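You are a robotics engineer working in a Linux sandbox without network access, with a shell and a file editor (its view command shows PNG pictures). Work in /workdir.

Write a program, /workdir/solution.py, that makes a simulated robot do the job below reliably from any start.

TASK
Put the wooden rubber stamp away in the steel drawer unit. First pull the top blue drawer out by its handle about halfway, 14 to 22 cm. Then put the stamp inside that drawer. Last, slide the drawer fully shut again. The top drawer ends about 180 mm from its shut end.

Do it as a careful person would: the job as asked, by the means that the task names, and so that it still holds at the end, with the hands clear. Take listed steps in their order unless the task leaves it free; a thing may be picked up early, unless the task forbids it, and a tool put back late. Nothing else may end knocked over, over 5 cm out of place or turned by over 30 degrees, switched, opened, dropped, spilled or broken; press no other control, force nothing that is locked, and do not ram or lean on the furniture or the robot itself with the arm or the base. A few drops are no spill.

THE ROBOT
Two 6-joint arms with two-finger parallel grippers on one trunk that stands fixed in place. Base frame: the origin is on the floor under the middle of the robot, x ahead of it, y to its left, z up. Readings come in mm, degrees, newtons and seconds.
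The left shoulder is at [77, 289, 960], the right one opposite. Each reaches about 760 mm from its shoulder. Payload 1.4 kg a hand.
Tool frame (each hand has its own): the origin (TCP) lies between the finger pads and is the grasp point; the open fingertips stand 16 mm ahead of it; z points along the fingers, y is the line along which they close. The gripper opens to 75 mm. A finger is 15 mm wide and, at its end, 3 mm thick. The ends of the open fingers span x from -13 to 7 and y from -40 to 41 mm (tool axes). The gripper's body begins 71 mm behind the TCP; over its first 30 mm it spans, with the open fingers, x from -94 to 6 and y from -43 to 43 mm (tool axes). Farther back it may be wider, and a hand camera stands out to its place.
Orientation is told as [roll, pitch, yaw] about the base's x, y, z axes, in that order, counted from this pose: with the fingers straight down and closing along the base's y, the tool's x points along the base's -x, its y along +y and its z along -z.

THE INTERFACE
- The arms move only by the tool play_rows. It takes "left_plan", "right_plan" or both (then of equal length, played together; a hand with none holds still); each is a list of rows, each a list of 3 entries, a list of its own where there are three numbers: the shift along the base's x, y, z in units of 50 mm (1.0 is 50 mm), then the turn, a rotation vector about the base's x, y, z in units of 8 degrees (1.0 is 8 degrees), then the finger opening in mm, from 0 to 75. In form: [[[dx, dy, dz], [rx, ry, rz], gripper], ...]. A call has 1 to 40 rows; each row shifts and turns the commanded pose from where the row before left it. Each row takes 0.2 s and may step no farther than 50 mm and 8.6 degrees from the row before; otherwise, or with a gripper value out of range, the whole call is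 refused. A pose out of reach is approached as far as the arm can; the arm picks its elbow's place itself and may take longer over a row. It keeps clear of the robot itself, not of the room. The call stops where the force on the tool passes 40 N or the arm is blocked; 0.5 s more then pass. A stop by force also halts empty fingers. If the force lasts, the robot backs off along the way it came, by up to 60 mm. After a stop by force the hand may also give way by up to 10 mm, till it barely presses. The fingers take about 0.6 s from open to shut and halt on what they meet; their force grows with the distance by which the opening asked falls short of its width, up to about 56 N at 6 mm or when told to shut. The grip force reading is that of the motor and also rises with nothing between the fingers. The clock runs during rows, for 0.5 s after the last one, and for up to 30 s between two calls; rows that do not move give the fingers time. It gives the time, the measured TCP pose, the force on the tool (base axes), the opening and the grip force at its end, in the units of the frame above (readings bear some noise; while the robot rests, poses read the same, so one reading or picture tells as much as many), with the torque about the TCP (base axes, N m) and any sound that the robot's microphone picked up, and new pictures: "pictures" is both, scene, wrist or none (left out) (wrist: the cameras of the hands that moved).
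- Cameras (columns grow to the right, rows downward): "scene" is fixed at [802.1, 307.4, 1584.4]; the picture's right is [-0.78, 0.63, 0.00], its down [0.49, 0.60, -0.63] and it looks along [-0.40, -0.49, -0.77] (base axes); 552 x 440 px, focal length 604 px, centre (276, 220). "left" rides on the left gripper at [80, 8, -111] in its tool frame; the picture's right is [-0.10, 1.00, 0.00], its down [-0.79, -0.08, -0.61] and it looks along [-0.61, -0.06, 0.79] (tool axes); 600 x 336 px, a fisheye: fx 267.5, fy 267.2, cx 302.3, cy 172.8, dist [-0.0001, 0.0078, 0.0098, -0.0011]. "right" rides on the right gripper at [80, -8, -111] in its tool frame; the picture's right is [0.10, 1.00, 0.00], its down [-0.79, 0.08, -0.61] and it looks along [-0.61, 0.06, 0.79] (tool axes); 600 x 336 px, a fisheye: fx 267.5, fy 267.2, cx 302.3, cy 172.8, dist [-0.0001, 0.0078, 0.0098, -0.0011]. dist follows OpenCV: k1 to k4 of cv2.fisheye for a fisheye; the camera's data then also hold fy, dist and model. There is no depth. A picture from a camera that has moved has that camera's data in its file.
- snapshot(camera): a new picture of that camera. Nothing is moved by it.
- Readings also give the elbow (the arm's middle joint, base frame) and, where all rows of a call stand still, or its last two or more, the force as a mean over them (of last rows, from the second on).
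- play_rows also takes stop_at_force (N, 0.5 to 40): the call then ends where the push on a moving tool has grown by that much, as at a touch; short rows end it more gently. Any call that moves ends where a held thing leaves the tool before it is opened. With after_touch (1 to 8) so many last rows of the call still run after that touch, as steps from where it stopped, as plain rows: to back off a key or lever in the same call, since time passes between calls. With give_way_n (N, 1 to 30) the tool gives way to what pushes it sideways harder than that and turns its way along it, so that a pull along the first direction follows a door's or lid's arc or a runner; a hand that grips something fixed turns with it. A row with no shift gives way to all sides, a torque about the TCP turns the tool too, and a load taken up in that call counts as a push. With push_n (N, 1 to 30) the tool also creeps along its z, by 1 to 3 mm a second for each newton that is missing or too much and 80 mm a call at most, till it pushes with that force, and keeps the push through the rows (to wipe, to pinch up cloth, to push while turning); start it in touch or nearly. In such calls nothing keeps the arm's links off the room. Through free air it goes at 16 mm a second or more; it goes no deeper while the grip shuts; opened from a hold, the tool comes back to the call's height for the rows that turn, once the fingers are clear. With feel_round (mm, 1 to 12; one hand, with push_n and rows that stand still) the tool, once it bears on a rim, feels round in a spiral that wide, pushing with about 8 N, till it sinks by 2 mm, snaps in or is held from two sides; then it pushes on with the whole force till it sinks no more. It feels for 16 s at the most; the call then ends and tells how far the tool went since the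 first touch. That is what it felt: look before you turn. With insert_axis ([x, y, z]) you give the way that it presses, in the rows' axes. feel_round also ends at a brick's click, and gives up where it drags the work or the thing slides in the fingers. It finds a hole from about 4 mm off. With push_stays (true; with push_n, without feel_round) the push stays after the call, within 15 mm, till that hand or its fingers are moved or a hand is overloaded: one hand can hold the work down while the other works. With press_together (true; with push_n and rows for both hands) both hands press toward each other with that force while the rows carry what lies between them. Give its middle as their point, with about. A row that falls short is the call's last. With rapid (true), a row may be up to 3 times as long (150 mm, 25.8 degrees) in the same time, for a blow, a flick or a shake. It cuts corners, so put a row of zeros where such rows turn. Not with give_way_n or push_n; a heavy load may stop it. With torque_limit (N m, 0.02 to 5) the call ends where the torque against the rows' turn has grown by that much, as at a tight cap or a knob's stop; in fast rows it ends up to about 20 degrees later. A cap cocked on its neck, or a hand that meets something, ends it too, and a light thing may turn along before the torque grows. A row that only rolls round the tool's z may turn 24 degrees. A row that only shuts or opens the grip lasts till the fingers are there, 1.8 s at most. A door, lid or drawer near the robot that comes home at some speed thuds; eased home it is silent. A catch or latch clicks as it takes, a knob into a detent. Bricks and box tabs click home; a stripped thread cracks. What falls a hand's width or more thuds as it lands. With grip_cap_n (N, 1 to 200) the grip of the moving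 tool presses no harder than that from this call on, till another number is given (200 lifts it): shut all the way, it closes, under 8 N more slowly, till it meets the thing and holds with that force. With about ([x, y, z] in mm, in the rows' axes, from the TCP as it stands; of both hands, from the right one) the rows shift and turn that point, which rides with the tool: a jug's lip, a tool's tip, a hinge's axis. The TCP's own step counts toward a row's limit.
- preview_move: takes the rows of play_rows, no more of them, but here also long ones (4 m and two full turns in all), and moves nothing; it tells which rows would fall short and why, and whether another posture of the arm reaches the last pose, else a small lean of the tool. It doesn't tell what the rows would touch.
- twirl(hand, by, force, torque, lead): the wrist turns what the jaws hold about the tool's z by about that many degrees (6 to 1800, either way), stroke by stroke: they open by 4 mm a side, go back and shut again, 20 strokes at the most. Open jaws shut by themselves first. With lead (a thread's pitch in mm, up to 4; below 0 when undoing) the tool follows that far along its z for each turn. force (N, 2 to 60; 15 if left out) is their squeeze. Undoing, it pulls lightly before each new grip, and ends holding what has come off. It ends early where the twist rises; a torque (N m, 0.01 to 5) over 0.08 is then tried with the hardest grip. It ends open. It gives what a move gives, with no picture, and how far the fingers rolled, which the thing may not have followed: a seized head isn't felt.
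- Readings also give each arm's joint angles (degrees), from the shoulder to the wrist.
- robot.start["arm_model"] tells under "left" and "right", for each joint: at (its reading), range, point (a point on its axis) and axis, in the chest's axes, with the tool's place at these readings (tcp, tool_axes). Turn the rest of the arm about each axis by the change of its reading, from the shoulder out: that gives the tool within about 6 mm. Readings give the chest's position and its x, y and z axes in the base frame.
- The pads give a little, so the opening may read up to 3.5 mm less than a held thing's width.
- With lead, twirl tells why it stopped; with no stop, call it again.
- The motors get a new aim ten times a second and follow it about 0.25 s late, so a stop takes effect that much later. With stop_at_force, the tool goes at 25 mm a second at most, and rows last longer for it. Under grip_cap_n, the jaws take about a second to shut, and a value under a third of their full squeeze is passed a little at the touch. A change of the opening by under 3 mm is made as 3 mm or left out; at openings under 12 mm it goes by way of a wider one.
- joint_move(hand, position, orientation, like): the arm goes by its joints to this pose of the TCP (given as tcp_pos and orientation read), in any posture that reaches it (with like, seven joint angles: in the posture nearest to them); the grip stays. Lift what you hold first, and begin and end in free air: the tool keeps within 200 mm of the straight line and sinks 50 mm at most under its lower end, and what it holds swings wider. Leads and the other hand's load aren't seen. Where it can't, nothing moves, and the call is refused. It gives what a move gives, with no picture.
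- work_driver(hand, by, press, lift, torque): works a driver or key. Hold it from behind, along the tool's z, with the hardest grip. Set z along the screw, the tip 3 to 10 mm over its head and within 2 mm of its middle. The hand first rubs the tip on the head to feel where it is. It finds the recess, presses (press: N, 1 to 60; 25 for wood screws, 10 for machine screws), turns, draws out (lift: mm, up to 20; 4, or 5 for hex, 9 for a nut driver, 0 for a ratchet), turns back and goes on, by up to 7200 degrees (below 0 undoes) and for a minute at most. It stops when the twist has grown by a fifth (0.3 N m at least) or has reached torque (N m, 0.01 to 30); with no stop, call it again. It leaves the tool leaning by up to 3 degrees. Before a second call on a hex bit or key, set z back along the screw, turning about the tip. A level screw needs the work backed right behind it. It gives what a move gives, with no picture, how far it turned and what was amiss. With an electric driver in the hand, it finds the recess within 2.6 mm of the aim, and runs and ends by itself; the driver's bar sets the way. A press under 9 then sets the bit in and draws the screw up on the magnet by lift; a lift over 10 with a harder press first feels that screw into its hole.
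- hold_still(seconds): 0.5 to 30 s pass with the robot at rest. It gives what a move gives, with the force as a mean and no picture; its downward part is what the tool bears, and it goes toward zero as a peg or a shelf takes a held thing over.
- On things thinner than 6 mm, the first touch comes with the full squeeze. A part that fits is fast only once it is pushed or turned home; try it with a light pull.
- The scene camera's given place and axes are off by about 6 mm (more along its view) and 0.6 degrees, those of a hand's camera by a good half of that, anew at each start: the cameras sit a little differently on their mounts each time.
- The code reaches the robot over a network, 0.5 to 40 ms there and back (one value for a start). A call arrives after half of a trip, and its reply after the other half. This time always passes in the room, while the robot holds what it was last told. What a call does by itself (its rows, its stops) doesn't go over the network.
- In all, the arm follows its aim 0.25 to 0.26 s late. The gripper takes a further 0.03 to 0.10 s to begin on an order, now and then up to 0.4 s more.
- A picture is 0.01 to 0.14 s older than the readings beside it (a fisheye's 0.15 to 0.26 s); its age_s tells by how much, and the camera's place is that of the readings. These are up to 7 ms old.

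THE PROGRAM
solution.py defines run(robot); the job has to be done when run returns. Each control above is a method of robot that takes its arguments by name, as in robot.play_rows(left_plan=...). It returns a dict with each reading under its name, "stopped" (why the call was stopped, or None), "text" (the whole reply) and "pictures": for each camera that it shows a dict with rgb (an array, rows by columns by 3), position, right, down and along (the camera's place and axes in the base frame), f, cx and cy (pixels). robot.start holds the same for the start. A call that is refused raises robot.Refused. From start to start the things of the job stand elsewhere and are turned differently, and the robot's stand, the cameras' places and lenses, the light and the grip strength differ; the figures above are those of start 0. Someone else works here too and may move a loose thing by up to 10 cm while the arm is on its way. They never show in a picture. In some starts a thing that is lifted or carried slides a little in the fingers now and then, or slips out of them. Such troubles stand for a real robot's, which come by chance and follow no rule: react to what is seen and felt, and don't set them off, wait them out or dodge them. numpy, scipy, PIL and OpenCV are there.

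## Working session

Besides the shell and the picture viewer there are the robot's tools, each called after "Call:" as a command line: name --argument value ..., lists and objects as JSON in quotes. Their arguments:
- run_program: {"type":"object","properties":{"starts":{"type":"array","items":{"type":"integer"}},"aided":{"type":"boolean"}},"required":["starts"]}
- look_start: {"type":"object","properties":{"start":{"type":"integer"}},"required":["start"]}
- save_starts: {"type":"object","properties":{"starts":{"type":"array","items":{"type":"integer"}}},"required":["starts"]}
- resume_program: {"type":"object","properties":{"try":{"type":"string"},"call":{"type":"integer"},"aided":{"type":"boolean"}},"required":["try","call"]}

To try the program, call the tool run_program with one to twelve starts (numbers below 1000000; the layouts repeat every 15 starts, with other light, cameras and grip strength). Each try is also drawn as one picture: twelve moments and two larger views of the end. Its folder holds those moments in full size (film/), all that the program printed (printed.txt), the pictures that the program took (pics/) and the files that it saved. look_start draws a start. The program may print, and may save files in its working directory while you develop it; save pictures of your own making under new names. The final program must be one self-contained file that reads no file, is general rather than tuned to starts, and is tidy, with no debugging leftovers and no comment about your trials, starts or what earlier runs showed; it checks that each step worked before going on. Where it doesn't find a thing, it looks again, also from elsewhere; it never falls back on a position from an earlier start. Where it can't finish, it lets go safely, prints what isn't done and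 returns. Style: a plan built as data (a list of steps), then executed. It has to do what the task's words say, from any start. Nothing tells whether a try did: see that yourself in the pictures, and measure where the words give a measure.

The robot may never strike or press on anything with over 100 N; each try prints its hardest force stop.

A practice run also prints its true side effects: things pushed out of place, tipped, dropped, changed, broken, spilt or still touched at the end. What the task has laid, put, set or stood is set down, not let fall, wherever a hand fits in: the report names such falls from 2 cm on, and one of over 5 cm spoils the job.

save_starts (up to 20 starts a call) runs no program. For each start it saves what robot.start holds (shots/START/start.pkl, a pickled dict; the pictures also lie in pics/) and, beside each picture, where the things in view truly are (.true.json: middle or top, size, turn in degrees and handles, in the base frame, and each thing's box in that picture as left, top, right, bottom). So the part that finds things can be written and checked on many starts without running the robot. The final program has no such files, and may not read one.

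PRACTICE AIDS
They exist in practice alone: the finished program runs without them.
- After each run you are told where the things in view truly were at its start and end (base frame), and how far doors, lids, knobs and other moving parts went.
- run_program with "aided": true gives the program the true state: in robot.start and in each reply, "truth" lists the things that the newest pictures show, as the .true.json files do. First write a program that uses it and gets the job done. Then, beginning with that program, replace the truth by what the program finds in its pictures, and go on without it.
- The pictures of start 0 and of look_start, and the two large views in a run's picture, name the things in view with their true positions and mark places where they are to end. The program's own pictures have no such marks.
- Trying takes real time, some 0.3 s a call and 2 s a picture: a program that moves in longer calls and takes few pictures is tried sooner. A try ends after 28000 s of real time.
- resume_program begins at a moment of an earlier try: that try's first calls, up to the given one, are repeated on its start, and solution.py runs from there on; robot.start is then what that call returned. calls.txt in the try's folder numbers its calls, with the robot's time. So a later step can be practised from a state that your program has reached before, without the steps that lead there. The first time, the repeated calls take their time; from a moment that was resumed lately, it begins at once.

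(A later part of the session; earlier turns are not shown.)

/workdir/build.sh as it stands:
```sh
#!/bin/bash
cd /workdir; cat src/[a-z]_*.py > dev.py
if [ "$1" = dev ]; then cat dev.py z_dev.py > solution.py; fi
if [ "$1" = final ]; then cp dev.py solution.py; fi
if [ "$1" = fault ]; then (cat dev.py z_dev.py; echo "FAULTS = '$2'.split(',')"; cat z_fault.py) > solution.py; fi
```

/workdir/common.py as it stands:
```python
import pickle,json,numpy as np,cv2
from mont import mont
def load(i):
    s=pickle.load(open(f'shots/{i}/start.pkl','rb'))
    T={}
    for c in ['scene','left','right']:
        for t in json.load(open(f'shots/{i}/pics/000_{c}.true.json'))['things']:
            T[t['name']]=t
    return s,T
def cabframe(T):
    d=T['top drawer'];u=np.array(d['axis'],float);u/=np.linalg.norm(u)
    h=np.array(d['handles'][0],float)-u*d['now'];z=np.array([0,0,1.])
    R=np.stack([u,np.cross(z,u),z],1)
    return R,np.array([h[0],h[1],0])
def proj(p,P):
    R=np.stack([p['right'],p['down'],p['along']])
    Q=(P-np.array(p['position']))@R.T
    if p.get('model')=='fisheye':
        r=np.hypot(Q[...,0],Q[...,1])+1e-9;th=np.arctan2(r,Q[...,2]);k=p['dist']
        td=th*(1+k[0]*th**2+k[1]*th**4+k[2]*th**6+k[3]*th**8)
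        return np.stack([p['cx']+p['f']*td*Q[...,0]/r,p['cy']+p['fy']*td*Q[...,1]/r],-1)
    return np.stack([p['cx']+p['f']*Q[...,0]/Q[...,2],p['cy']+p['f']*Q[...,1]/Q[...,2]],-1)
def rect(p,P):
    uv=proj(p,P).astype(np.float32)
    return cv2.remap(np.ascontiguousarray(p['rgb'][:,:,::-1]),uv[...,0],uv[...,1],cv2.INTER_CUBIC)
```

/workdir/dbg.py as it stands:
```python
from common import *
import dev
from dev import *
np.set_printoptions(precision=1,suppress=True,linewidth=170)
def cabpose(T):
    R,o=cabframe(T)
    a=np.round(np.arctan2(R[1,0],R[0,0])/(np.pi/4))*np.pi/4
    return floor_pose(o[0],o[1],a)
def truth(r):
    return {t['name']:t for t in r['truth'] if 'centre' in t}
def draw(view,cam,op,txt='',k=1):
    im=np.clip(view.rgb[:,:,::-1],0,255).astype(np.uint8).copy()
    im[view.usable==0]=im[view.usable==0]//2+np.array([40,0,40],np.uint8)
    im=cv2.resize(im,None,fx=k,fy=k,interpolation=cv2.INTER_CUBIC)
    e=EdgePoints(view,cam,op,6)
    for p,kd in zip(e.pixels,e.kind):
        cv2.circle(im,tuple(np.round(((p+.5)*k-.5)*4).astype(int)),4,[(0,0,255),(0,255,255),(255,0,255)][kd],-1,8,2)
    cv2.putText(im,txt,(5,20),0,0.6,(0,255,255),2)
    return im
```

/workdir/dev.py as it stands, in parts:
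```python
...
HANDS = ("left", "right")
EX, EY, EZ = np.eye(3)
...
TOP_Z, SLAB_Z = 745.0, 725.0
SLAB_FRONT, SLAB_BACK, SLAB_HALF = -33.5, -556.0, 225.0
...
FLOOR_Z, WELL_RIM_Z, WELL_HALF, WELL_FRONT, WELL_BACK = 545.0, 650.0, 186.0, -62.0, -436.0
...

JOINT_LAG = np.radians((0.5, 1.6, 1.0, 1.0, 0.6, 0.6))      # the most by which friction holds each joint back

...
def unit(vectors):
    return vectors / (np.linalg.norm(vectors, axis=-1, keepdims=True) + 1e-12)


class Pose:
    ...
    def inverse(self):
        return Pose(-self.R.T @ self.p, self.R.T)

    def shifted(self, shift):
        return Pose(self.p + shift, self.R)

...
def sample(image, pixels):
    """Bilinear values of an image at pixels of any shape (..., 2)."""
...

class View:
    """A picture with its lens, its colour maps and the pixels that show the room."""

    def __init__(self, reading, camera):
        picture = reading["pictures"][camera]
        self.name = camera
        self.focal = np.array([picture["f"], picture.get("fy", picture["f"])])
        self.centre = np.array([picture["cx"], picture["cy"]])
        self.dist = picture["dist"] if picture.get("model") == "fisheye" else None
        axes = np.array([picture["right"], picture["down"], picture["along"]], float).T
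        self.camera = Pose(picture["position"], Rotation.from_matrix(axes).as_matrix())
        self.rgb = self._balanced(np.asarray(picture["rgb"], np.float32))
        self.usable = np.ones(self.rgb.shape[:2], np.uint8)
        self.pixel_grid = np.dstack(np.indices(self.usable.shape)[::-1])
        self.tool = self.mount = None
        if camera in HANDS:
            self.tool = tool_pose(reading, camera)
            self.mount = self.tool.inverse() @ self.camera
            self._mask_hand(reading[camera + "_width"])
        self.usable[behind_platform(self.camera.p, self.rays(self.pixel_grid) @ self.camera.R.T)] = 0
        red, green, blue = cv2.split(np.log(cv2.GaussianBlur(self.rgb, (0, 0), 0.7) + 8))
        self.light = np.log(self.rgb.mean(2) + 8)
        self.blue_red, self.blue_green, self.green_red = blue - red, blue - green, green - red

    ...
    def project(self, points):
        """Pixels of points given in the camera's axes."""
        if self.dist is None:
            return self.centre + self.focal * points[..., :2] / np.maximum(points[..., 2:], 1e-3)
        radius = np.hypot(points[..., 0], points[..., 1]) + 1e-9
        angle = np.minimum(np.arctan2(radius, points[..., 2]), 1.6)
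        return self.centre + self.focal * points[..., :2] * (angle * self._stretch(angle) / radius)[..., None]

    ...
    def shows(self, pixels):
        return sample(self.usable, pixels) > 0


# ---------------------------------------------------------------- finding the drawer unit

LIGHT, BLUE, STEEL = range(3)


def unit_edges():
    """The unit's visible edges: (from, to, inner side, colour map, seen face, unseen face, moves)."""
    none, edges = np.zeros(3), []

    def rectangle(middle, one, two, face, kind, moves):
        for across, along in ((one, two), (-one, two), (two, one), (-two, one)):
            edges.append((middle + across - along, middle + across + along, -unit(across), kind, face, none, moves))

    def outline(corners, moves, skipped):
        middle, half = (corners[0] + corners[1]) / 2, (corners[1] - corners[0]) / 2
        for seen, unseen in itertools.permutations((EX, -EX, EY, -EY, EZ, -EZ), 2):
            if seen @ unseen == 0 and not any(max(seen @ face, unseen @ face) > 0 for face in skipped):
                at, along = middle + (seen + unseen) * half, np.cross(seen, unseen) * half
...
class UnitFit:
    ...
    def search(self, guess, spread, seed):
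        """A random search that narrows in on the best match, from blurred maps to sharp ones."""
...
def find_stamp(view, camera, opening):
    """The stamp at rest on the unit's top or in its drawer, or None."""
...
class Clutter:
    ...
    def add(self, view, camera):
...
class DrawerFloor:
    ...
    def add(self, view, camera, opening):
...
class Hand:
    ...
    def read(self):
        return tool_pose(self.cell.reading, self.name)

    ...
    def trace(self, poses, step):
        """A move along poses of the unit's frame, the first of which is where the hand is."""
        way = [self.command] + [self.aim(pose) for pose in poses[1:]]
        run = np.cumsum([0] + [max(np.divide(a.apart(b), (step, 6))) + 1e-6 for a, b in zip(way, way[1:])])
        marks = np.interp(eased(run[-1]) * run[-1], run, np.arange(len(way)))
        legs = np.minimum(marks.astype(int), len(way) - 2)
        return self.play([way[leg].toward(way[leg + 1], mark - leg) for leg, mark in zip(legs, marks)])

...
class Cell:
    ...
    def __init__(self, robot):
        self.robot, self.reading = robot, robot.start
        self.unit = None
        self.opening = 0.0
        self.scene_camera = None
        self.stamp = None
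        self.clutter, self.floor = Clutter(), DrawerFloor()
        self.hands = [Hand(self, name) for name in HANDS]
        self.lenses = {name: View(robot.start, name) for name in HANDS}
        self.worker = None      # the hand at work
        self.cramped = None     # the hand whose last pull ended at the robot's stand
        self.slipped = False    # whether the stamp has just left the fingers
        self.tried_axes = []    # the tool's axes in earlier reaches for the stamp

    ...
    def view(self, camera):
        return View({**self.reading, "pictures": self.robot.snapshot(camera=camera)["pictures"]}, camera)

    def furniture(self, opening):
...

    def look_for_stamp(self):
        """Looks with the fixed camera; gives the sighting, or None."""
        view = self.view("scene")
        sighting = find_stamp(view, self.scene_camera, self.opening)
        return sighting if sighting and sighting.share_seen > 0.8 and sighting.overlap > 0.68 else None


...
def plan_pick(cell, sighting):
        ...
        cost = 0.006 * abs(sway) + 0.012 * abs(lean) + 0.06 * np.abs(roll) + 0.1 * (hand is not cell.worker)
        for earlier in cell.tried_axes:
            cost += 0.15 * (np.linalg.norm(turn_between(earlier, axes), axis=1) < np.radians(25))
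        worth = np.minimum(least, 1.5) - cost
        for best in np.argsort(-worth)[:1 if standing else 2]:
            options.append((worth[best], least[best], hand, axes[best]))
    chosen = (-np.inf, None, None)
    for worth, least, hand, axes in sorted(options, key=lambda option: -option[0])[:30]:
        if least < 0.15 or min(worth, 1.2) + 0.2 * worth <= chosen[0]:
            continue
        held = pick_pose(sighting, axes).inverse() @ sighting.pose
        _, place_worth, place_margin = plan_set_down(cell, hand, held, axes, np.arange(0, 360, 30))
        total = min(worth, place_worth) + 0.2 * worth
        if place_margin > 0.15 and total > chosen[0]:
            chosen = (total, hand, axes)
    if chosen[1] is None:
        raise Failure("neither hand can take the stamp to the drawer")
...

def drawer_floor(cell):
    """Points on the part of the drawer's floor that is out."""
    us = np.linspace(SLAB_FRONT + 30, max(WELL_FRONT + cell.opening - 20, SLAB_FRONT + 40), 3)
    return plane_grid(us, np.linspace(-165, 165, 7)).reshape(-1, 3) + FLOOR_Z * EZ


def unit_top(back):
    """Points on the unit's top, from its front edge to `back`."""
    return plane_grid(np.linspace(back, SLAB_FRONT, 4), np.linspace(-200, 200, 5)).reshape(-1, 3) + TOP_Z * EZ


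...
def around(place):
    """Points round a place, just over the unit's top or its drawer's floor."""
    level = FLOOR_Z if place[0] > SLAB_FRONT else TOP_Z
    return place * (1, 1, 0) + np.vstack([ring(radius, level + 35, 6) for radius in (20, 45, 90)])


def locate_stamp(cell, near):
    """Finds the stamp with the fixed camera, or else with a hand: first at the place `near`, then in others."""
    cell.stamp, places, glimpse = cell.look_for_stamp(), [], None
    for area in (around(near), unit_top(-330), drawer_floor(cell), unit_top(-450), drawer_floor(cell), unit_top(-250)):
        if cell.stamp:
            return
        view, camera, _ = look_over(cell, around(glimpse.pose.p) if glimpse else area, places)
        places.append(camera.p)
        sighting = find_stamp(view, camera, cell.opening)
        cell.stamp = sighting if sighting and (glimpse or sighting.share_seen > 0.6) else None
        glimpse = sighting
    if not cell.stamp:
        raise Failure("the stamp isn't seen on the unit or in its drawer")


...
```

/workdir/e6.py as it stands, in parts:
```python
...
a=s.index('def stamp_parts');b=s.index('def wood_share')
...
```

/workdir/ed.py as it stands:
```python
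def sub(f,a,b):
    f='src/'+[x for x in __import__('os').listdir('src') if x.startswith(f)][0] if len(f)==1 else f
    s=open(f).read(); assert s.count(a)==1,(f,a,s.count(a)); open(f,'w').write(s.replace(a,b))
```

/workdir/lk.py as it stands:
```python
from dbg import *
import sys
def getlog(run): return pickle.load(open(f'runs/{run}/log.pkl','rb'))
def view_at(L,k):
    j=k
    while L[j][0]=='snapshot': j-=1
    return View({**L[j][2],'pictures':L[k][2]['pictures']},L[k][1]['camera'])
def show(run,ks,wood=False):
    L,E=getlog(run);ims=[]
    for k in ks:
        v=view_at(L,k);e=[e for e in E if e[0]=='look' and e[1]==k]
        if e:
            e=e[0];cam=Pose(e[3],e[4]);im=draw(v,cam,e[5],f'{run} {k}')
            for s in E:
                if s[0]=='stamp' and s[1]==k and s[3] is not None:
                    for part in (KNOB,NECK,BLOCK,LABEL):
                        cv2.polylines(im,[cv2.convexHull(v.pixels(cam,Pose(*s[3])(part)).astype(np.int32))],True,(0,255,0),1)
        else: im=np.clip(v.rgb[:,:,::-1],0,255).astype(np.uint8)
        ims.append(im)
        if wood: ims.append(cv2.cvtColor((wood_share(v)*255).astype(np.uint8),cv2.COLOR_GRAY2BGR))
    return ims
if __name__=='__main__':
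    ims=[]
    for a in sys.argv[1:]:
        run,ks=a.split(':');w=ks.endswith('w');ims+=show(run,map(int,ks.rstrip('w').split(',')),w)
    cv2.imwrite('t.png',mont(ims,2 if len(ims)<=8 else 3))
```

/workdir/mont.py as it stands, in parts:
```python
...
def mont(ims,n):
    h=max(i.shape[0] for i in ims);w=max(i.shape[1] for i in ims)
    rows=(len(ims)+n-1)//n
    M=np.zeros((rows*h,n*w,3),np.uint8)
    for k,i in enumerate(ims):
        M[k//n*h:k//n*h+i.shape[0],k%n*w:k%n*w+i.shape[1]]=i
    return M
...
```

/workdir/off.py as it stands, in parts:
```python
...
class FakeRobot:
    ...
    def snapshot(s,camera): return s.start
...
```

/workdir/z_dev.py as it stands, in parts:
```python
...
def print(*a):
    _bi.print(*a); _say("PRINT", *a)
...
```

```bash
cd /workdir && cat > q46.py <<'E'
from dbg import *
ims=[]
for i in range(0,12):
    s,T=load(i)
    for h in HANDS:
        v=View(s,h);w=s[h+'_width']
        im=np.clip(v.rgb[:,:,::-1]*1.6,0,255).astype(np.uint8)
        k=3;x0,x1,y0,y1=200,410,100,190
        im=cv2.resize(im[y0:y1,x0:x1],None,fx=2,fy=2,interpolation=cv2.INTER_CUBIC)
        for side in (1,-1):
            P=np.array([(7,side*w/2,16),(7,side*(w/2+3),16),(-13,side*w/2,16)])
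            for p in v.project(v.mount.inverse()(P)):
                cv2.circle(im,tuple(np.round(((p-(x0,y0)+.5)*2-.5)*4).astype(int)),6,(0,0,255),-1,8,2)
        cv2.putText(im,f'{i}{h[0]} '+str(v.mount.p.round(1)),(5,15),0,0.45,(0,255,255),1)
        ims.append(im)
cv2.imwrite('t.png',mont(ims,4))
E
OMP_NUM_THREADS=1 python q46.py
```

```text
(no output)
```

View /workdir/t.png

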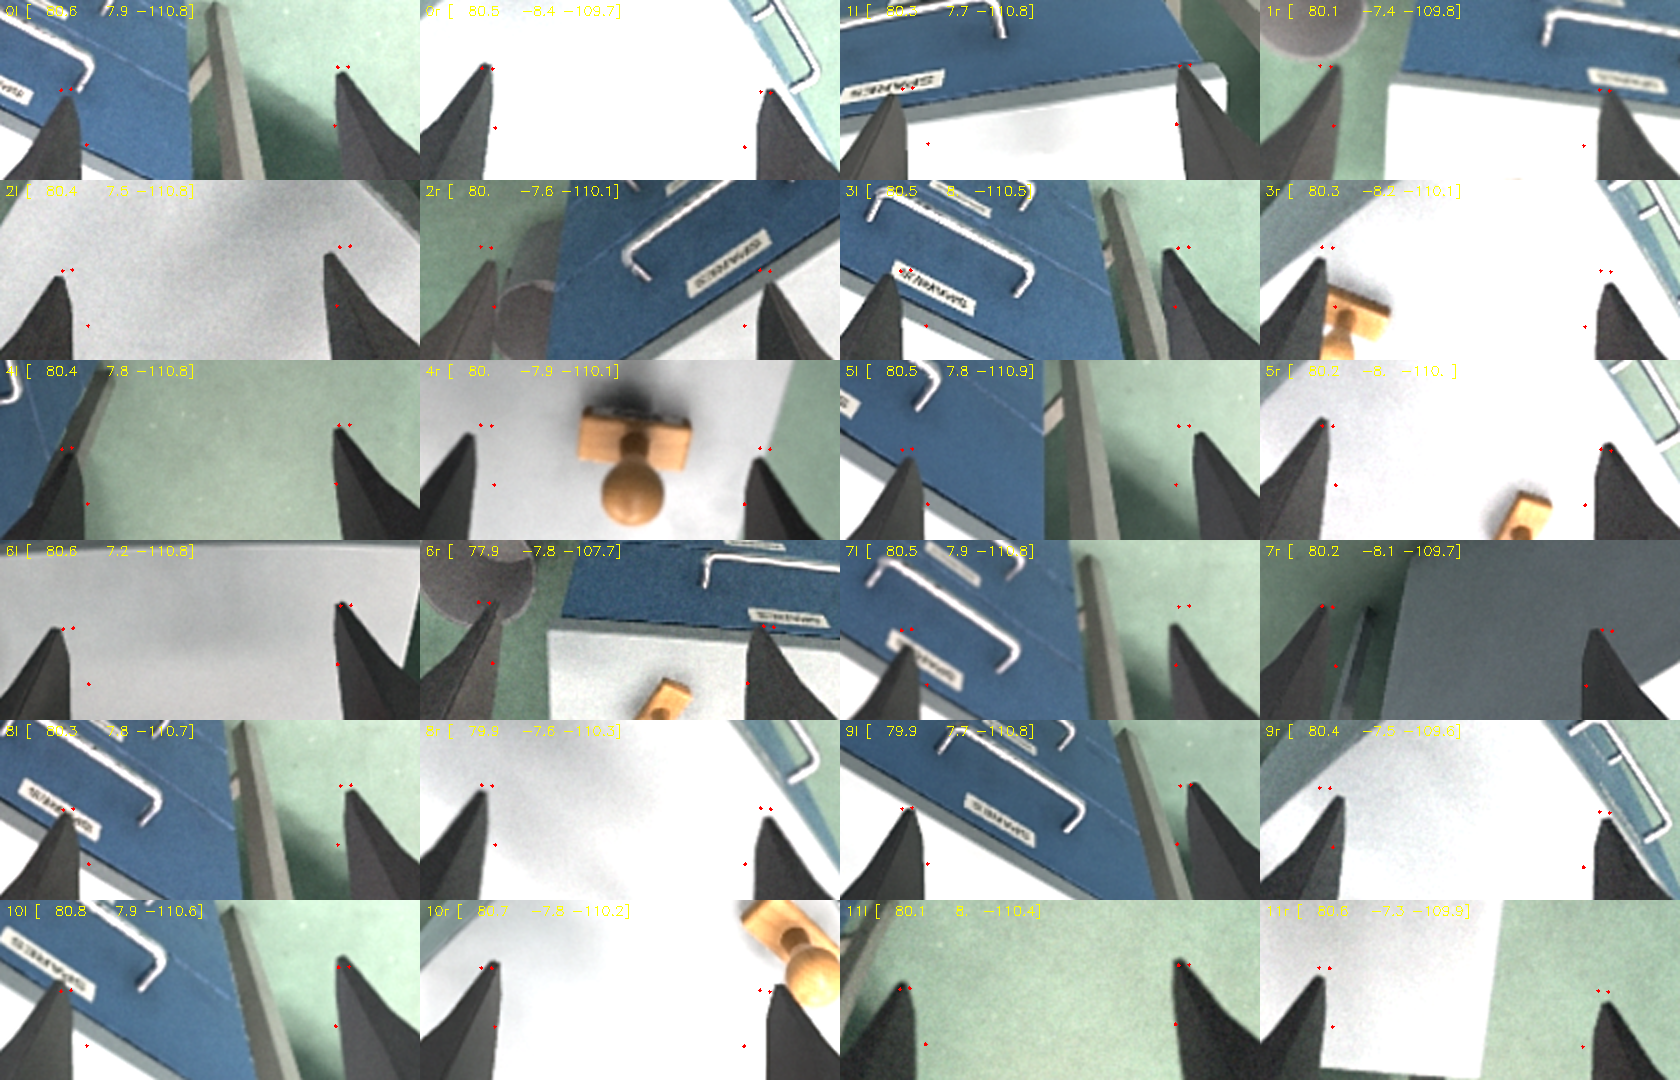

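```bash
cd /workdir && cat > q47.py <<'E'
from dbg import *
import glob,os
# collect start views
out=[]
seen=set()
for i in range(20):
    s,T=load(i);out.append((str(i),s));seen.add(str(i))
for f in sorted(glob.glob('runs/02[2-9]_start*/log.pkl')):
    n=f.split('start')[1].split('/')[0]
    if n in seen: continue
    seen.add(n);L,E=pickle.load(open(f,'rb'));s=L[0][2];out.append((f.split('/')[1],s))
pickle.dump(out,open('starts.pkl','wb'));print(len(out))
ims=[]
for n,s in [out[k] for k in (0,3,5,11)]:
    for h in HANDS:
        v=View(s,h);w=s[h+'_width']
        im=np.clip((v.rgb[:,:,::-1]/255)**.6*255,0,255).astype(np.uint8)
        for x0 in (195,345):
            ims.append(cv2.resize(im[120:200,x0:x0+70],None,fx=5,fy=5,interpolation=cv2.INTER_CUBIC))
cv2.imwrite('t.png',mont(ims,4))
E
OMP_NUM_THREADS=1 python q47.py
```

```text
65
```

View /workdir/t.png

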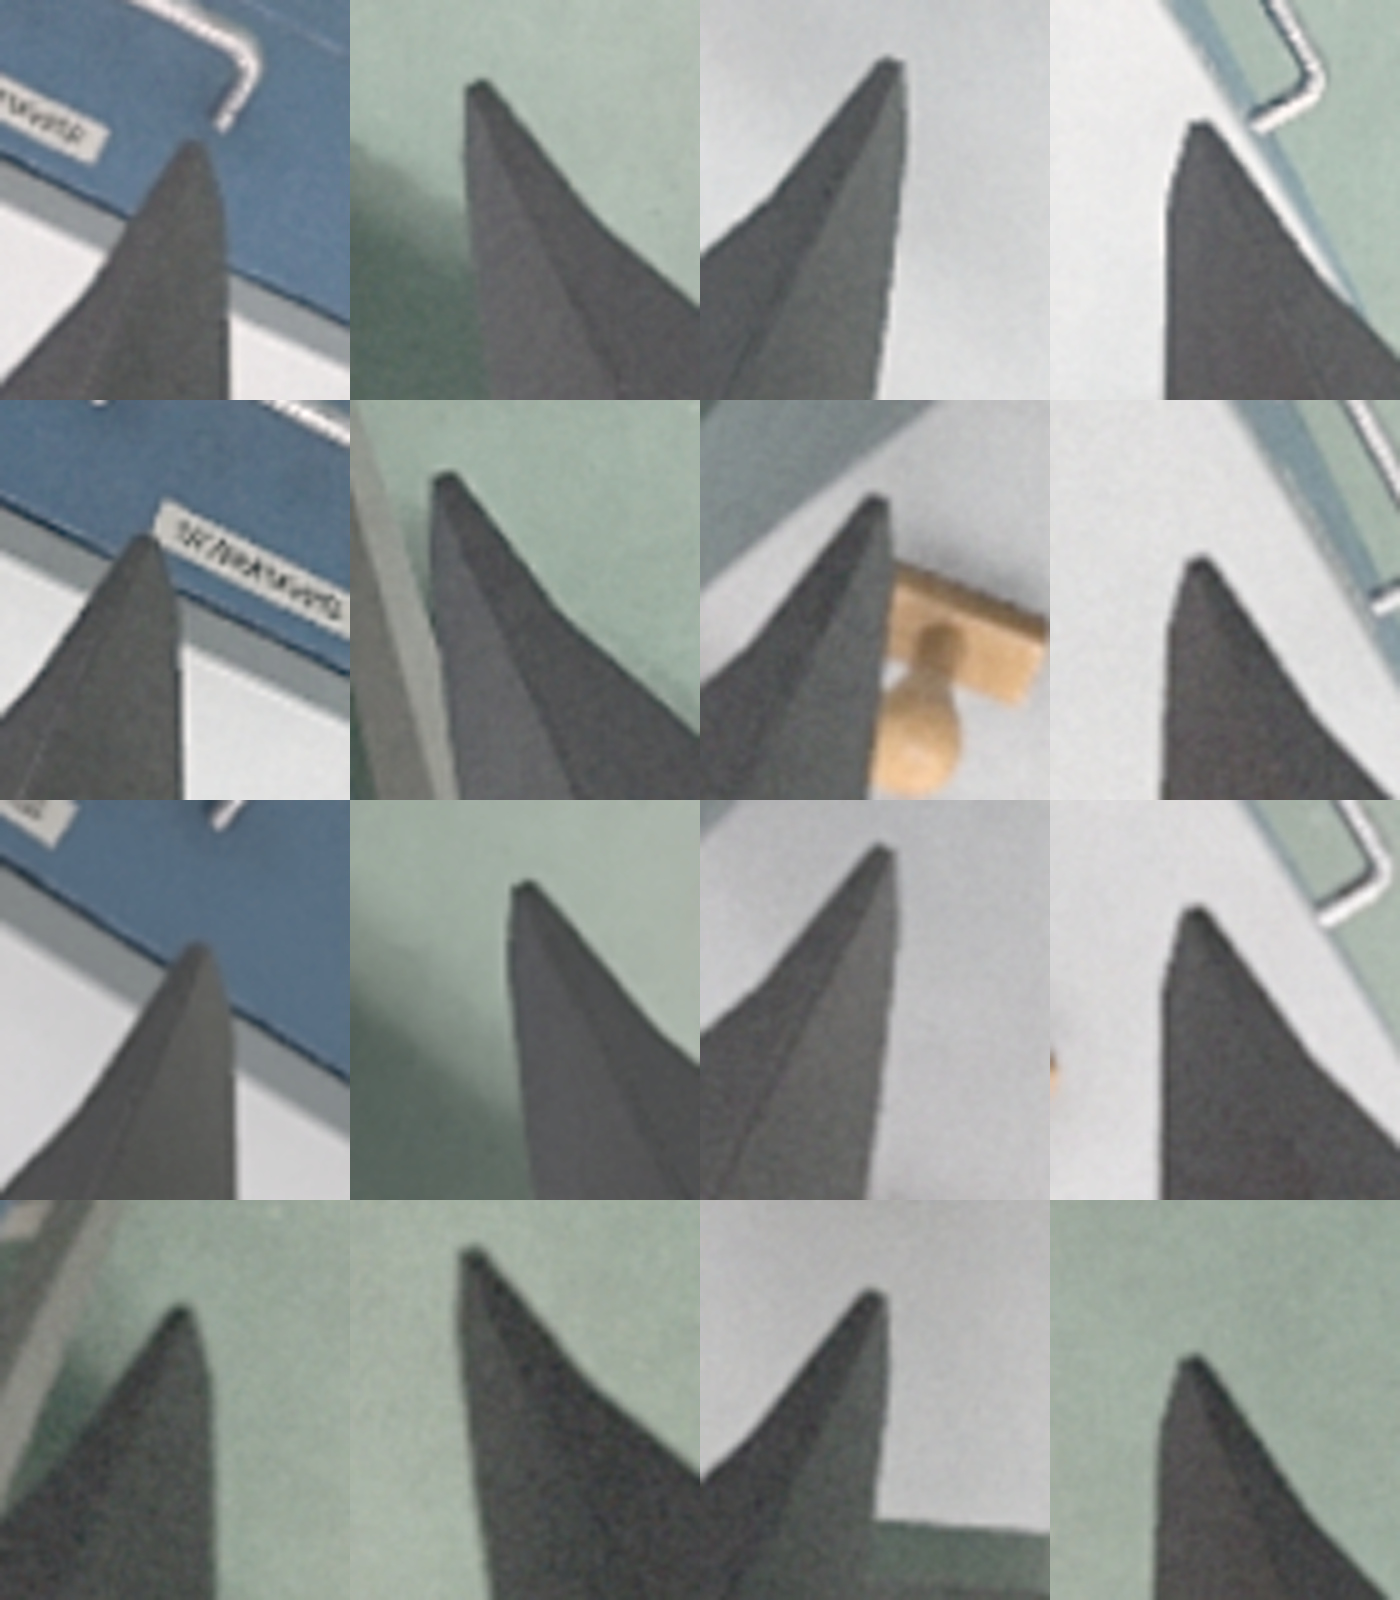

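```bash
cd /workdir && cat > q48.py <<'E'
from dbg import *
from scipy.optimize import minimize
S=pickle.load(open('starts.pkl','rb'))
V=[]
for n,s in S:
    for h in HANDS:
        v=View(s,h);v.w=s[h+'_width'];v.n=n+h[0];v.L=cv2.GaussianBlur(v.light,(0,0),.8);V.append(v)
def pts(shape,w):
    C=np.array(shape,float);out=[]
    for side in (1,-1):
        c=(C+(0,w/2,0))*(1,side,1)
        out.append(np.vstack([np.linspace(a,b,n,endpoint=False) for a,b,n in zip(c,c[1:],(12,6,2,14,6))]))
    return np.array(out)
def setup(v,shape):
    P=v.mount.inverse()(pts(shape,v.w));px=v.project(P)
    t=unit(np.gradient(px,axis=1));nrm=np.stack([t[...,1],-t[...,0]],-1)*np.array([1,-1])[:,None,None]
    return P.reshape(-1,3),nrm.reshape(-1,2)
def score(v,P,nrm,shifts):
    px=v.project(P-shifts[:,None])
    return np.tanh((sample(v.L,px+nrm)-sample(v.L,px-nrm))/.4).mean(1)
G=np.array(list(itertools.product(range(-4,5),repeat=3)),float)
def fit(v,shape,s0=np.zeros(3),steps=(1.5,.5,.15)):
    P,nrm=setup(v,shape);s=s0
    for st in steps:
        c=s+G*st*(1,1,2);sc=score(v,P,nrm,c);s=c[sc.argmax()]
    return s,sc.max()
def mk(p): return [(-30,0,p[0]),(p[1],0,p[2]),(p[3],0,p[4]),(p[3],p[5],p[4]),(8,p[6],p[7]),(9,p[8],-32)]
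p=np.array([-6,-4,14,7,16,2,9,-16,18.])
if __name__=='__main__':
  for it in range(5):
    R=[fit(v,mk(p)) for v in V];sh=np.array([r[0] for r in R]);sc=np.array([r[1] for r in R])
    tool=np.array([v.mount.R@s for v,s in zip(V,sh)])
    print(it,p,'mean cam',sh.mean(0),'sd',sh.std(0),'tool',tool.mean(0),tool.std(0),'score',np.percentile(sc,[0,10,50]).round(2).tolist())
    # shape with shifts re-centred in the tool frame
    m=np.median(tool,0)
    good=[(v,s-v.mount.R.T@m) for v,s,c in zip(V,sh,sc) if c>np.percentile(sc,30)][::2]
    p=p+np.array([-m[2],-m[0],-m[2],-m[0],-m[2],0,0,-m[2],0])
    def f(q): return -np.mean([score(v,*setup(v,mk(q)),s[None])[0] for v,s in good])
    r=minimize(f,p,method='Powell',options=dict(maxfev=400,xtol=.05));p=r.x;print('   ',r.fun)
  print(np.array(mk(p)).round(1).tolist())
  pickle.dump(p,open('q48.pkl','wb'))
E
OMP_NUM_THREADS=1 timeout 550 python q48.py
```

```text
0 [ -6.  -4.  14.   7.  16.   2.   9. -16.  18.] mean cam [ 0.3 -2.1  1.5] sd [2.  2.3 4.6] tool [0.7 0.3 2.5] [3.1 2.  4.1] score [0.35, 0.5, 0.66]
    -0.8335399
1 [-17.7  -3.4  15.1   7.1  13.1   2.3   7.  -15.6  12.9] mean cam [ 0.2  0.2 -0.4] sd [1.9 2.1 4.2] tool [ 0.1  0.2 -0.4] [3.  2.  3.7] score [0.4, 0.64, 0.81]
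    -0.84413886
2 [-18.   -3.6  15.    7.2  12.9   2.3   6.8 -15.3  12.8] mean cam [ 0.2  0.3 -0.5] sd [1.9 2.1 4.2] tool [ 0.   0.2 -0.6] [3.  2.  3.6] score [0.4, 0.64, 0.81]
    -0.8439645
3 [-18.   -3.7  15.2   7.2  13.    2.3   6.6 -14.8  12.8] mean cam [ 0.2  0.3 -0.3] sd [1.9 2.1 4.2] tool [-0.   0.2 -0.4] [3.  2.  3.6] score [0.4, 0.64, 0.81]
    -0.8452036
4 [-18.3  -3.6  15.1   7.2  13.    2.3   6.7 -14.6  12.9] mean cam [ 0.2  0.2 -0.5] sd [1.9 2.1 4.2] tool [ 0.1  0.2 -0.5] [3.  2.  3.6] score [0.4, 0.64, 0.81]
    -0.8464896
[[-30.0, 0.0, -18.1], [-3.6, 0.0, 15.3], [7.2, 0.0, 13.1], [7.2, 2.3, 13.1], [8.0, 6.6, -14.3], [9.0, 12.9, -32.0]]
```

```bash
cd /workdir && cat > q49.py <<'E'
from q48 import *
import re,os
shape=[(-30,0,-18),(-3.5,0,15.3),(7.2,0,13.3),(7.2,2.3,13.3),(8,6.6,-14),(9,12.9,-32)]
R=[fit(v,shape) for v in V]
ims=[]
order=np.argsort([r[1] for r in R])
big=np.argsort([-np.linalg.norm(r[0]) for r in R])
for k in list(order[:14])+list(big[:10]):
    v=V[k];s,sc=R[k];P,n=setup(v,shape)
    im=np.clip((v.rgb[:,:,::-1]/255)**.6*255,0,255).astype(np.uint8)
    x0,x1,y0,y1=200,410,115,205
    im=cv2.resize(im[y0:y1,x0:x1],None,fx=2,fy=2,interpolation=cv2.INTER_CUBIC)
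    for p in v.project(P-s): cv2.circle(im,tuple(np.round(((p-(x0,y0)+.5)*2-.5)*4).astype(int)),3,(0,0,255),-1,8,2)
    cv2.putText(im,f'{v.n} {s.round(1)} {sc:.2f}',(5,15),0,0.45,(0,255,255),1);ims.append(im)
cv2.imwrite('t.png',mont(ims,4))
xs=[]
for v,(s,sc) in zip(V,R):
    f=f'runs/{v.n[:-1]}/trace.txt'
    if not os.path.exists(f): continue
    T=open(f).read();m=re.search(r"plan_pick \['(.)",T)
    if m[1]!=v.n[-1]: continue
    F=re.findall(r"in tool \[([^\]]*)\]",T)
    if len(F)>2: xs.append(((v.mount.R@s)[1],np.mean([float(x.split()[1]) for x in F[1:3]])))
xs=np.array(xs);print(len(xs),np.corrcoef(xs.T)[0,1],xs[:,1].std(),(xs[:,0]+xs[:,1]).std(),(xs[:,0]+xs[:,1]).mean())
print([(v.n,(v.mount.R@r[0]).round(1).tolist()) for v,r in zip(V,R) if v.n in('6l','6r')])
E
OMP_NUM_THREADS=1 python q49.py
```

```text
42 -0.7969052883457264 2.2602475131855977 1.370969630858754 -0.003095530904931809
[('6l', [-3.1, 2.2, 2.3]), ('6r', [5.3, -0.7, -11.5])]
```

View /workdir/t.png

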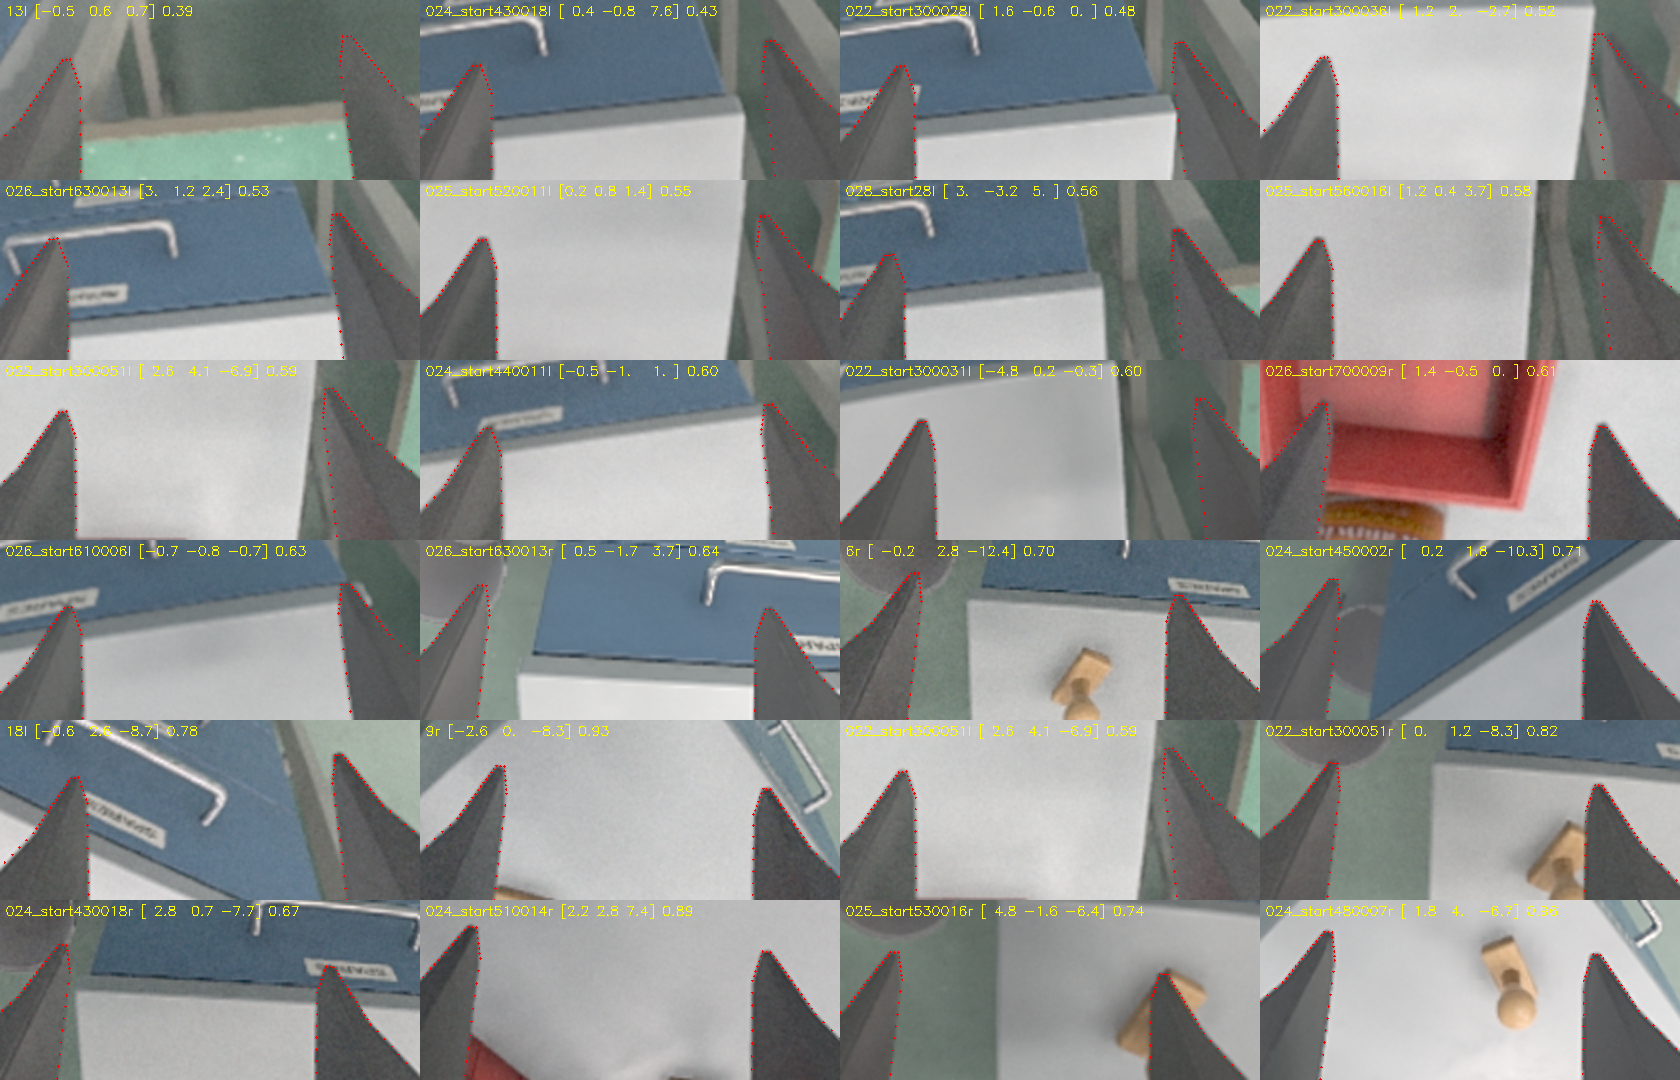

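```bash
cd /workdir && cat > q50.py <<'E'
from q48 import pts,setup,G
from lk import *
import glob
shape=[(-30,0,-18),(-3.5,0,15.3),(7.2,0,13.3),(7.2,2.3,13.3),(8,6.6,-14),(9,12.9,-32)]
def prep(v,w):
    v.w=w;v.L=cv2.GaussianBlur(v.light,(0,0),.8);v.C=cv2.GaussianBlur(np.dstack([v.light,v.blue_green,v.green_red]),(0,0),.8);return v
def sc1(v,px,n): return np.tanh((sample(v.L,px+n)-sample(v.L,px-n))/.4).mean(1)
def sc2(v,px,n):
    d=sample(v.C,px+n)-sample(v.C,px-n)
    return np.tanh(np.linalg.norm(d*(1,3,3),axis=-1)/.4).mean(1)
def sc3(v,px,n):
    d=sample(v.C,px+n)-sample(v.C,px-n)
    return np.tanh((d[...,0]+3*np.linalg.norm(d[...,1:],axis=-1))/.25).mean(1)
def sc4(v,px,n): return np.tanh((sample(v.L,px+n)-sample(v.L,px-n))/.15).mean(1)
def fit(v,f,steps=(1.5,.4)):
    P,n=setup(v,shape);s=np.zeros(3)
    for st in steps:
        c=s+G*st*(1,1,2);x=f(v,v.project(P-c[:,None]),n);s=c[x.argmax()]
    return s,x.max()
F=[sc1,sc2,sc3,sc4];err=[];names=[];sds=[];byw={}
for f in sorted(glob.glob('runs/02[2456]_start*/log.pkl'))+['runs/029_start6/log.pkl']:
    L,E=pickle.load(open(f,'rb'));s=L[0][2]
    for h in HANDS:
        ks=[k for k,(n,a,r) in enumerate(L) if n=='snapshot' and a['camera']==h]
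        vs=[]
        for k in ks:
            j=k
            while L[j][0]=='snapshot': j-=1
            w=L[j][2][h+'_width']
            if w>33 and len(vs)<7: vs.append(prep(view_at(L,k),w))
        if len(vs)<4: continue
        R=np.array([fit(v,sc1)[0] for v in vs]);ref=np.median(R,0)
        v0=prep(View(s,h),s[h+'_width'])
        sds.append([*(np.array([v.mount.p for v in vs])-v0.mount.p).mean(0),*np.array([v.mount.p for v in vs]).std(0)])
        e=[fit(v0,g)[0]-ref for g in F];err.append(e);names.append(f[5:-8]+h[0])
        for v,r in zip(vs,R): byw.setdefault(round(v.w/8),[]).append(r-(e[2]+ref))
err=np.array(err);print(len(err));print('mount later-start',np.abs(sds).max(0),np.mean(sds,0))
for k in range(len(F)): print(k,np.median(err[:,k],0),err[:,k].std(0),np.sort(np.linalg.norm(err[:,k]-np.median(err[:,k],0),axis=1))[-6:])
for w,r in byw.items(): print(w*8,len(r),np.median(r,0),np.std(r,0))
print(names[np.linalg.norm(err[:,0],axis=1).argmax()],err[np.linalg.norm(err[:,0],axis=1).argmax()],sds[-1],sds[-2])
E
OMP_NUM_THREADS=1 timeout 560 python q50.py
```

```text
74
mount later-start [0.6 0.7 0.6 0.4 0.5 0.3] [ 0.   0.1 -0.1  0.2  0.2  0.2]
0 [ 0.   0.  -0.8] [0.4 0.4 1.5] [2.5 2.7 2.7 2.9 3.3 7.1]
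1 [ 0.   0.  -0.6] [0.4 0.4 1.2] [2.5 2.5 2.6 2.6 3.1 3.2]
2 [ 0.   0.  -0.5] [0.4 0.4 1.3] [2.6 2.7 2.8 2.8 3.1 3.6]
3 [ 0.   0.1 -0.6] [0.4 0.7 1.5] [2.9 2.9 2.9 3.3 3.5 4.5]
72 77 [0. 0. 0.] [0.3 0.3 0.7]
32 184 [0.  0.  1.6] [0.5 0.7 2.8]
64 117 [0. 0. 0.] [0.5 0.5 2.1]
48 34 [0.  0.  0.8] [0.3 0.6 1.1]
022_start300036l [[ 1.5  1.2 -7.6]
 [ 0.   0.  -1.6]
 [ 0.   0.  -1.6]
 [-0.4 -1.1  0.6]] [np.float64(0.4095552540469823), np.float64(0.0516839270805361), np.float64(0.24679246828812243), np.float64(0.2683654894225777), np.float64(0.1351678790334976), np.float64(0.158798159025155)] [np.float64(-0.16039393493790247), np.float64(0.6077536364592829), np.float64(0.07591927202171941), np.float64(0.16828662781323905), np.float64(0.18444653064784777), np.float64(0.16692443980661809)]
```

```bash
cd /workdir && cp -r src src_before_mount && cat > p5.py <<'E'
from ed import sub
sub('b','''class View:
    """A picture with its lens, its colour maps and the pixels that show the room."""

    def __init__(self, reading, camera):
''','''class View:
    """A picture with its lens, its colour maps and the pixels that show the room."""

    def __init__(self, reading, camera, mount=None):
''')
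sub('b','''            self.mount = self.tool.inverse() @ self.camera
''','''            self.mount = mount or self.tool.inverse() @ self.camera
            self.camera = self.tool @ self.mount
''')
sub('b','''        return sample(self.usable, pixels) > 0
''','''        return sample(self.usable, pixels) > 0


def find_mount(reading, hand):
    """A hand camera's real pose in the tool frame: the outline of the open fingers shows how far its place is off."""
    view = View(reading, hand)
    edge = np.vstack([np.linspace(a, b, count, endpoint=False)
                      for a, b, count in zip(FINGER_EDGE, FINGER_EDGE[1:], (12, 6, 2, 14, 6))])
    points = view.mount.inverse()([(edge + reading[hand + "_width"] / 2 * EY) * (1, side, 1) for side in (1, -1)])
    across = unit(np.gradient(view.project(points), axis=1))[..., ::-1] * (1, -1)
    colours = cv2.GaussianBlur(np.dstack([view.light, 3 * view.blue_green, 3 * view.green_red]), (0, 0), 0.8)
    shift = np.zeros(3)
    for step in (1.4, 0.3):
        shifts = shift + step * np.array(list(itertools.product(range(-5, 6), repeat=3))) * (1, 1, 2)
        pixels = view.project(points - shifts[:, None, None])
        contrast = np.linalg.norm(sample(colours, pixels + across) - sample(colours, pixels - across), axis=-1)
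        scores = np.tanh(contrast / 0.4).mean((1, 2))
        shift = shifts[scores.argmax()]
    return view.mount.shifted(view.mount.R @ shift) if scores.max() > 0.4 else view.mount
''')
sub('a','''JOINT_LAG =''','''# A fingertip's outline as the hand's camera sees it, in the tool frame, with y counted from the pad.
FINGER_EDGE = [(-30, 0, -18), (-3.5, 0, 15.3), (7.2, 0, 13.3), (7.2, 2.3, 13.3), (8, 6.6, -14), (9, 12.9, -32)]

JOINT_LAG =''')
sub('i','''        self.lenses = {name: View(robot.start, name) for name in HANDS}
''','''        self.mounts = {name: find_mount(robot.start, name) for name in HANDS}
        self.lenses = {name: View(robot.start, name, self.mounts[name]) for name in HANDS}
''')
sub('i','''        return View({**self.reading, "pictures": self.robot.snapshot(camera=camera)["pictures"]}, camera)
''','''        pictures = self.robot.snapshot(camera=camera)["pictures"]
        return View({**self.reading, "pictures": pictures}, camera, self.mounts.get(camera))
''')
sub('i','''    def look_for_stamp(self):
        """Looks with the fixed camera; gives the sighting, or None."""
        view = self.view("scene")
        sighting = find_stamp(view, self.scene_camera, self.opening)
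        return sighting if sighting and sighting.share_seen > 0.8 and sighting.overlap > 0.68 else None
''','''    def look_for_stamp(self):
        """Looks with the fixed camera; gives the sighting, or None."""
        return find_stamp(self.view("scene"), self.scene_camera, self.opening)
''')
sub('k','''def drawer_floor(cell):
    """Points on the part of the drawer's floor that is out."""
    us = np.linspace(SLAB_FRONT + 30, max(WELL_FRONT + cell.opening - 20, SLAB_FRONT + 40), 3)
''','''def drawer_floor(cell, back=SLAB_FRONT + 30):
    """Points on the drawer's floor, from its front to `back`."""
    us = np.linspace(back, max(WELL_FRONT + cell.opening - 20, SLAB_FRONT + 40), 3)
''')
sub('k','''    level = FLOOR_Z if place[0] > SLAB_FRONT else TOP_Z
''','''    level = FLOOR_Z if place[0] > SLAB_FRONT or place[2] < SLAB_Z else TOP_Z
''')
sub('k','''    cell.stamp, places, glimpse = cell.look_for_stamp(), [], None
    for area in (around(near), unit_top(-330), drawer_floor(cell), unit_top(-450), drawer_floor(cell), unit_top(-250)):
        if cell.stamp:
''','''    glimpse, places = cell.look_for_stamp(), []
    cell.stamp = glimpse if glimpse and glimpse.share_seen > 0.8 and glimpse.overlap > 0.68 else None
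    for area in (around(near), unit_top(-330), drawer_floor(cell), drawer_floor(cell, -150), unit_top(-450),
                 drawer_floor(cell, -220), unit_top(-250)):
        if cell.stamp:
''')
sub('j','''        if least < 0.15 or min''','''        if least < (0.6 if sighting.in_drawer else 0.15) or min''')
E
python p5.py && ./build.sh dev && grep -n "View(" dev.py && cat > q51.py <<'E'
from dbg import *
import time
S=pickle.load(open('starts.pkl','rb'));out=[]
t=time.time()
for n,s in S:
    for h in HANDS:
        m=View(s,h).mount;d=m.R.T@(find_mount(s,h).p-m.p);out.append(d)
        if not d.any() or np.abs(d).max()>8: print(n,h,d)
out=np.array(out);print(out.mean(0),out.std(0),(time.time()-t)/len(out))
E
OMP_NUM_THREADS=1 python q51.py; cat src/d_search.py | head -90
```

```text
281:    view = View(reading, hand)
1162:        self.lenses = {name: View(robot.start, name, self.mounts[name]) for name in HANDS}
1178:        return View({**self.reading, "pictures": pictures}, camera, self.mounts.get(camera))
6 right [ -0.    2.5 -11.8]
18 left [-0.8  2.8 -9. ]
024_start450002 right [ 0.3  1.4 -9.6]
[ 0.2  0.1 -0.3] [1.9 2.1 4.1] 0.21516237809107855
def face_evidence(view, pixels):
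    """How well pixels go with the unit's blue front, its grey top and its grey sides."""
    light, blue_red, blue_green, green_red = (
        sample(layer, pixels) for layer in (view.light, view.blue_red, view.blue_green, view.green_red))
    blue = (blue_red > 0.4) & (blue_green > 0.12) & (green_red > 0.45 * blue_green)
    green = (green_red > 0.1) & (blue_green < -0.04)
    red = green_red < -0.15
    bright = ~blue & ~green & ~red & (light > np.log(100))
    front = 3.0 * blue - 2.0 * green - 1.0 * bright - 1.0 * red
    top = 0.7 * bright + 0.7 * red - 2.0 * green - 3.0 * blue
    side = -0.5 * green - 0.3 * bright - 0.5 * red
    return np.stack([front, side, top], -1)


def rough_unit_poses(views, count):
    """The floor poses of the unit that explain the colours of the views best."""
    low, high = box((SLAB_BACK, FRONT_U), (-SLAB_HALF, SLAB_HALF), (FRONTS_BOTTOM, TOP_Z))
    probes = []
    for view in views:
        rows, columns = np.mgrid[5:view.usable.shape[0]:13, 5:view.usable.shape[1]:13]
        pixels = np.stack([columns.ravel(), rows.ravel()], -1).astype(float)
        pixels = pixels[view.shows(pixels)]
        probes.append((view.camera.p, view.rays(pixels) @ view.camera.R.T, face_evidence(view, pixels)))

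    def scores(places, yaw):
        total, axes = np.zeros(len(places)), turn(yaw * EZ)
        for origin, rays, evidence in probes:
            origins = ((origin - places) @ axes).astype(np.float32)[:, None]
            local = (rays @ axes).astype(np.float32)
            depth, face = ray_box(origins, local, low.astype(np.float32), high.astype(np.float32))
            face = np.where((face == 0) & (local[:, 0] > 0), 1, face)
            total += (evidence[np.arange(len(rays)), face] * np.isfinite(depth)).sum(1)
        return total

    def best_place(xs, ys, yaw):
        places = np.array(list(itertools.product(xs, ys, [0.0])))
        total = scores(places, yaw)
        return total.max(), *places[total.argmax(), :2], yaw

    coarse = sorted((best_place(np.arange(100, 750, 45.0), np.arange(-540, 550, 45.0), yaw)
                     for yaw in np.radians(np.arange(60, 301, 15))), reverse=True)
    near = np.arange(-36, 37, 9.0)
    fine = [max(best_place(x + near, y + near, yaw + more) for more in np.radians(np.arange(-9, 10, 3)))
            for _, x, y, yaw in coarse[:count]]
    return [floor_pose(*found[1:]) for found in sorted(fine, reverse=True)]


def surveyed_unit(sightings):
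    """The unit's floor pose from (view, camera pose in the unit's frame, weight) sightings."""
    def misfit(x, y, yaw):
        place, errors = floor_pose(x, y, yaw), []
        for view, camera, weight in sightings:
            seen = place @ camera
            if view.mount is None:
                errors += [(seen.p - view.camera.p) / 9, turn_between(view.camera.R, seen.R) / np.radians(0.6)]
            else:
                errors += [((seen @ view.mount.inverse()).p - view.tool.p) / 7,
                           turn_between(view.camera.R, seen.R) / np.radians(2.5)]
            errors[-2:] = [weight * error for error in errors[-2:]]
        return np.concatenate(errors)

    view, camera, _ = max(sightings, key=lambda sighting: sighting[2])
    first = view.camera @ camera.inverse()
    middle = first((0, 0, BAR_Z))
    guess = (middle[0], middle[1], np.arctan2(first.R[1, 0], first.R[0, 0]))
    return floor_pose(*least_squares(lambda numbers: misfit(*numbers), guess, loss="soft_l1", x_scale=(5, 5, 0.01)).x)


def find_unit(views):
    """The unit's floor pose and the sightings that show it, or None where no view shows it clearly."""
    fits = [UnitFit(view) for view in views]
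    for place in rough_unit_poses(views, 3):
        for shift, degrees in ((22, 4), (10, 3)):
            sightings = []
            for fit in fits:
                view = fit.view
                match = fit.solve(place.inverse() @ view.camera, 0, shift, degrees, 0, tries=6)
                count, edges = match.fitting.sum(), EdgePoints(view, match.camera, 0, 6)
                if count > 60 and match.share() > 0.5 and (edges.kind != LIGHT).sum() > 25:
                    sightings.append((view, match.camera, min(1.0, count / 200)))
            if not sightings:
                break
            place = surveyed_unit(sightings)
        if any(weight > 0.6 for _, _, weight in sightings):
            return place, sightings
    return None
```

```bash
cd /workdir && ./build.sh dev && OMP_NUM_THREADS=1 timeout 550 python sim.py 6 13 4 2>&1 | tail
```

```text
   push right 1.0 2.0 0.0 0.0 19.0 50.0 [-26. 711.]
   push right 1.0 18.0 0.0 0.0 19.0 0.0 [  0. 632.]
6 [0 0] standing None OK op 160 t 120 cpu 9 [ 34. 140. 607.] {('open', 'unit'): (2, (2, 37, [171.0, 4.0, 655.0])), ('shut', 'unit'): (-9, (2, 44, [114.0, 0.0, 705.0]))}
   push right 1.0 4.0 0.0 0.0 19.0 0.0 [  0. 632.]
13 [0 0] standing None OK op 180 t 104 cpu 7 [ 28. 120. 607.] {('open', 'unit'): (9, (2, 42, [191.0, 0.0, 628.0])), ('shut', 'unit'): (8, (2, 49, [185.0, 0.0, 627.0]))}
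   push right 1.0 24.0 0.0 -35.0 19.0 0.0 [  0. 632.]
4 [0 0] standing None OK op 179 t 102 cpu 4 [  43. -130.  607.] {}
```

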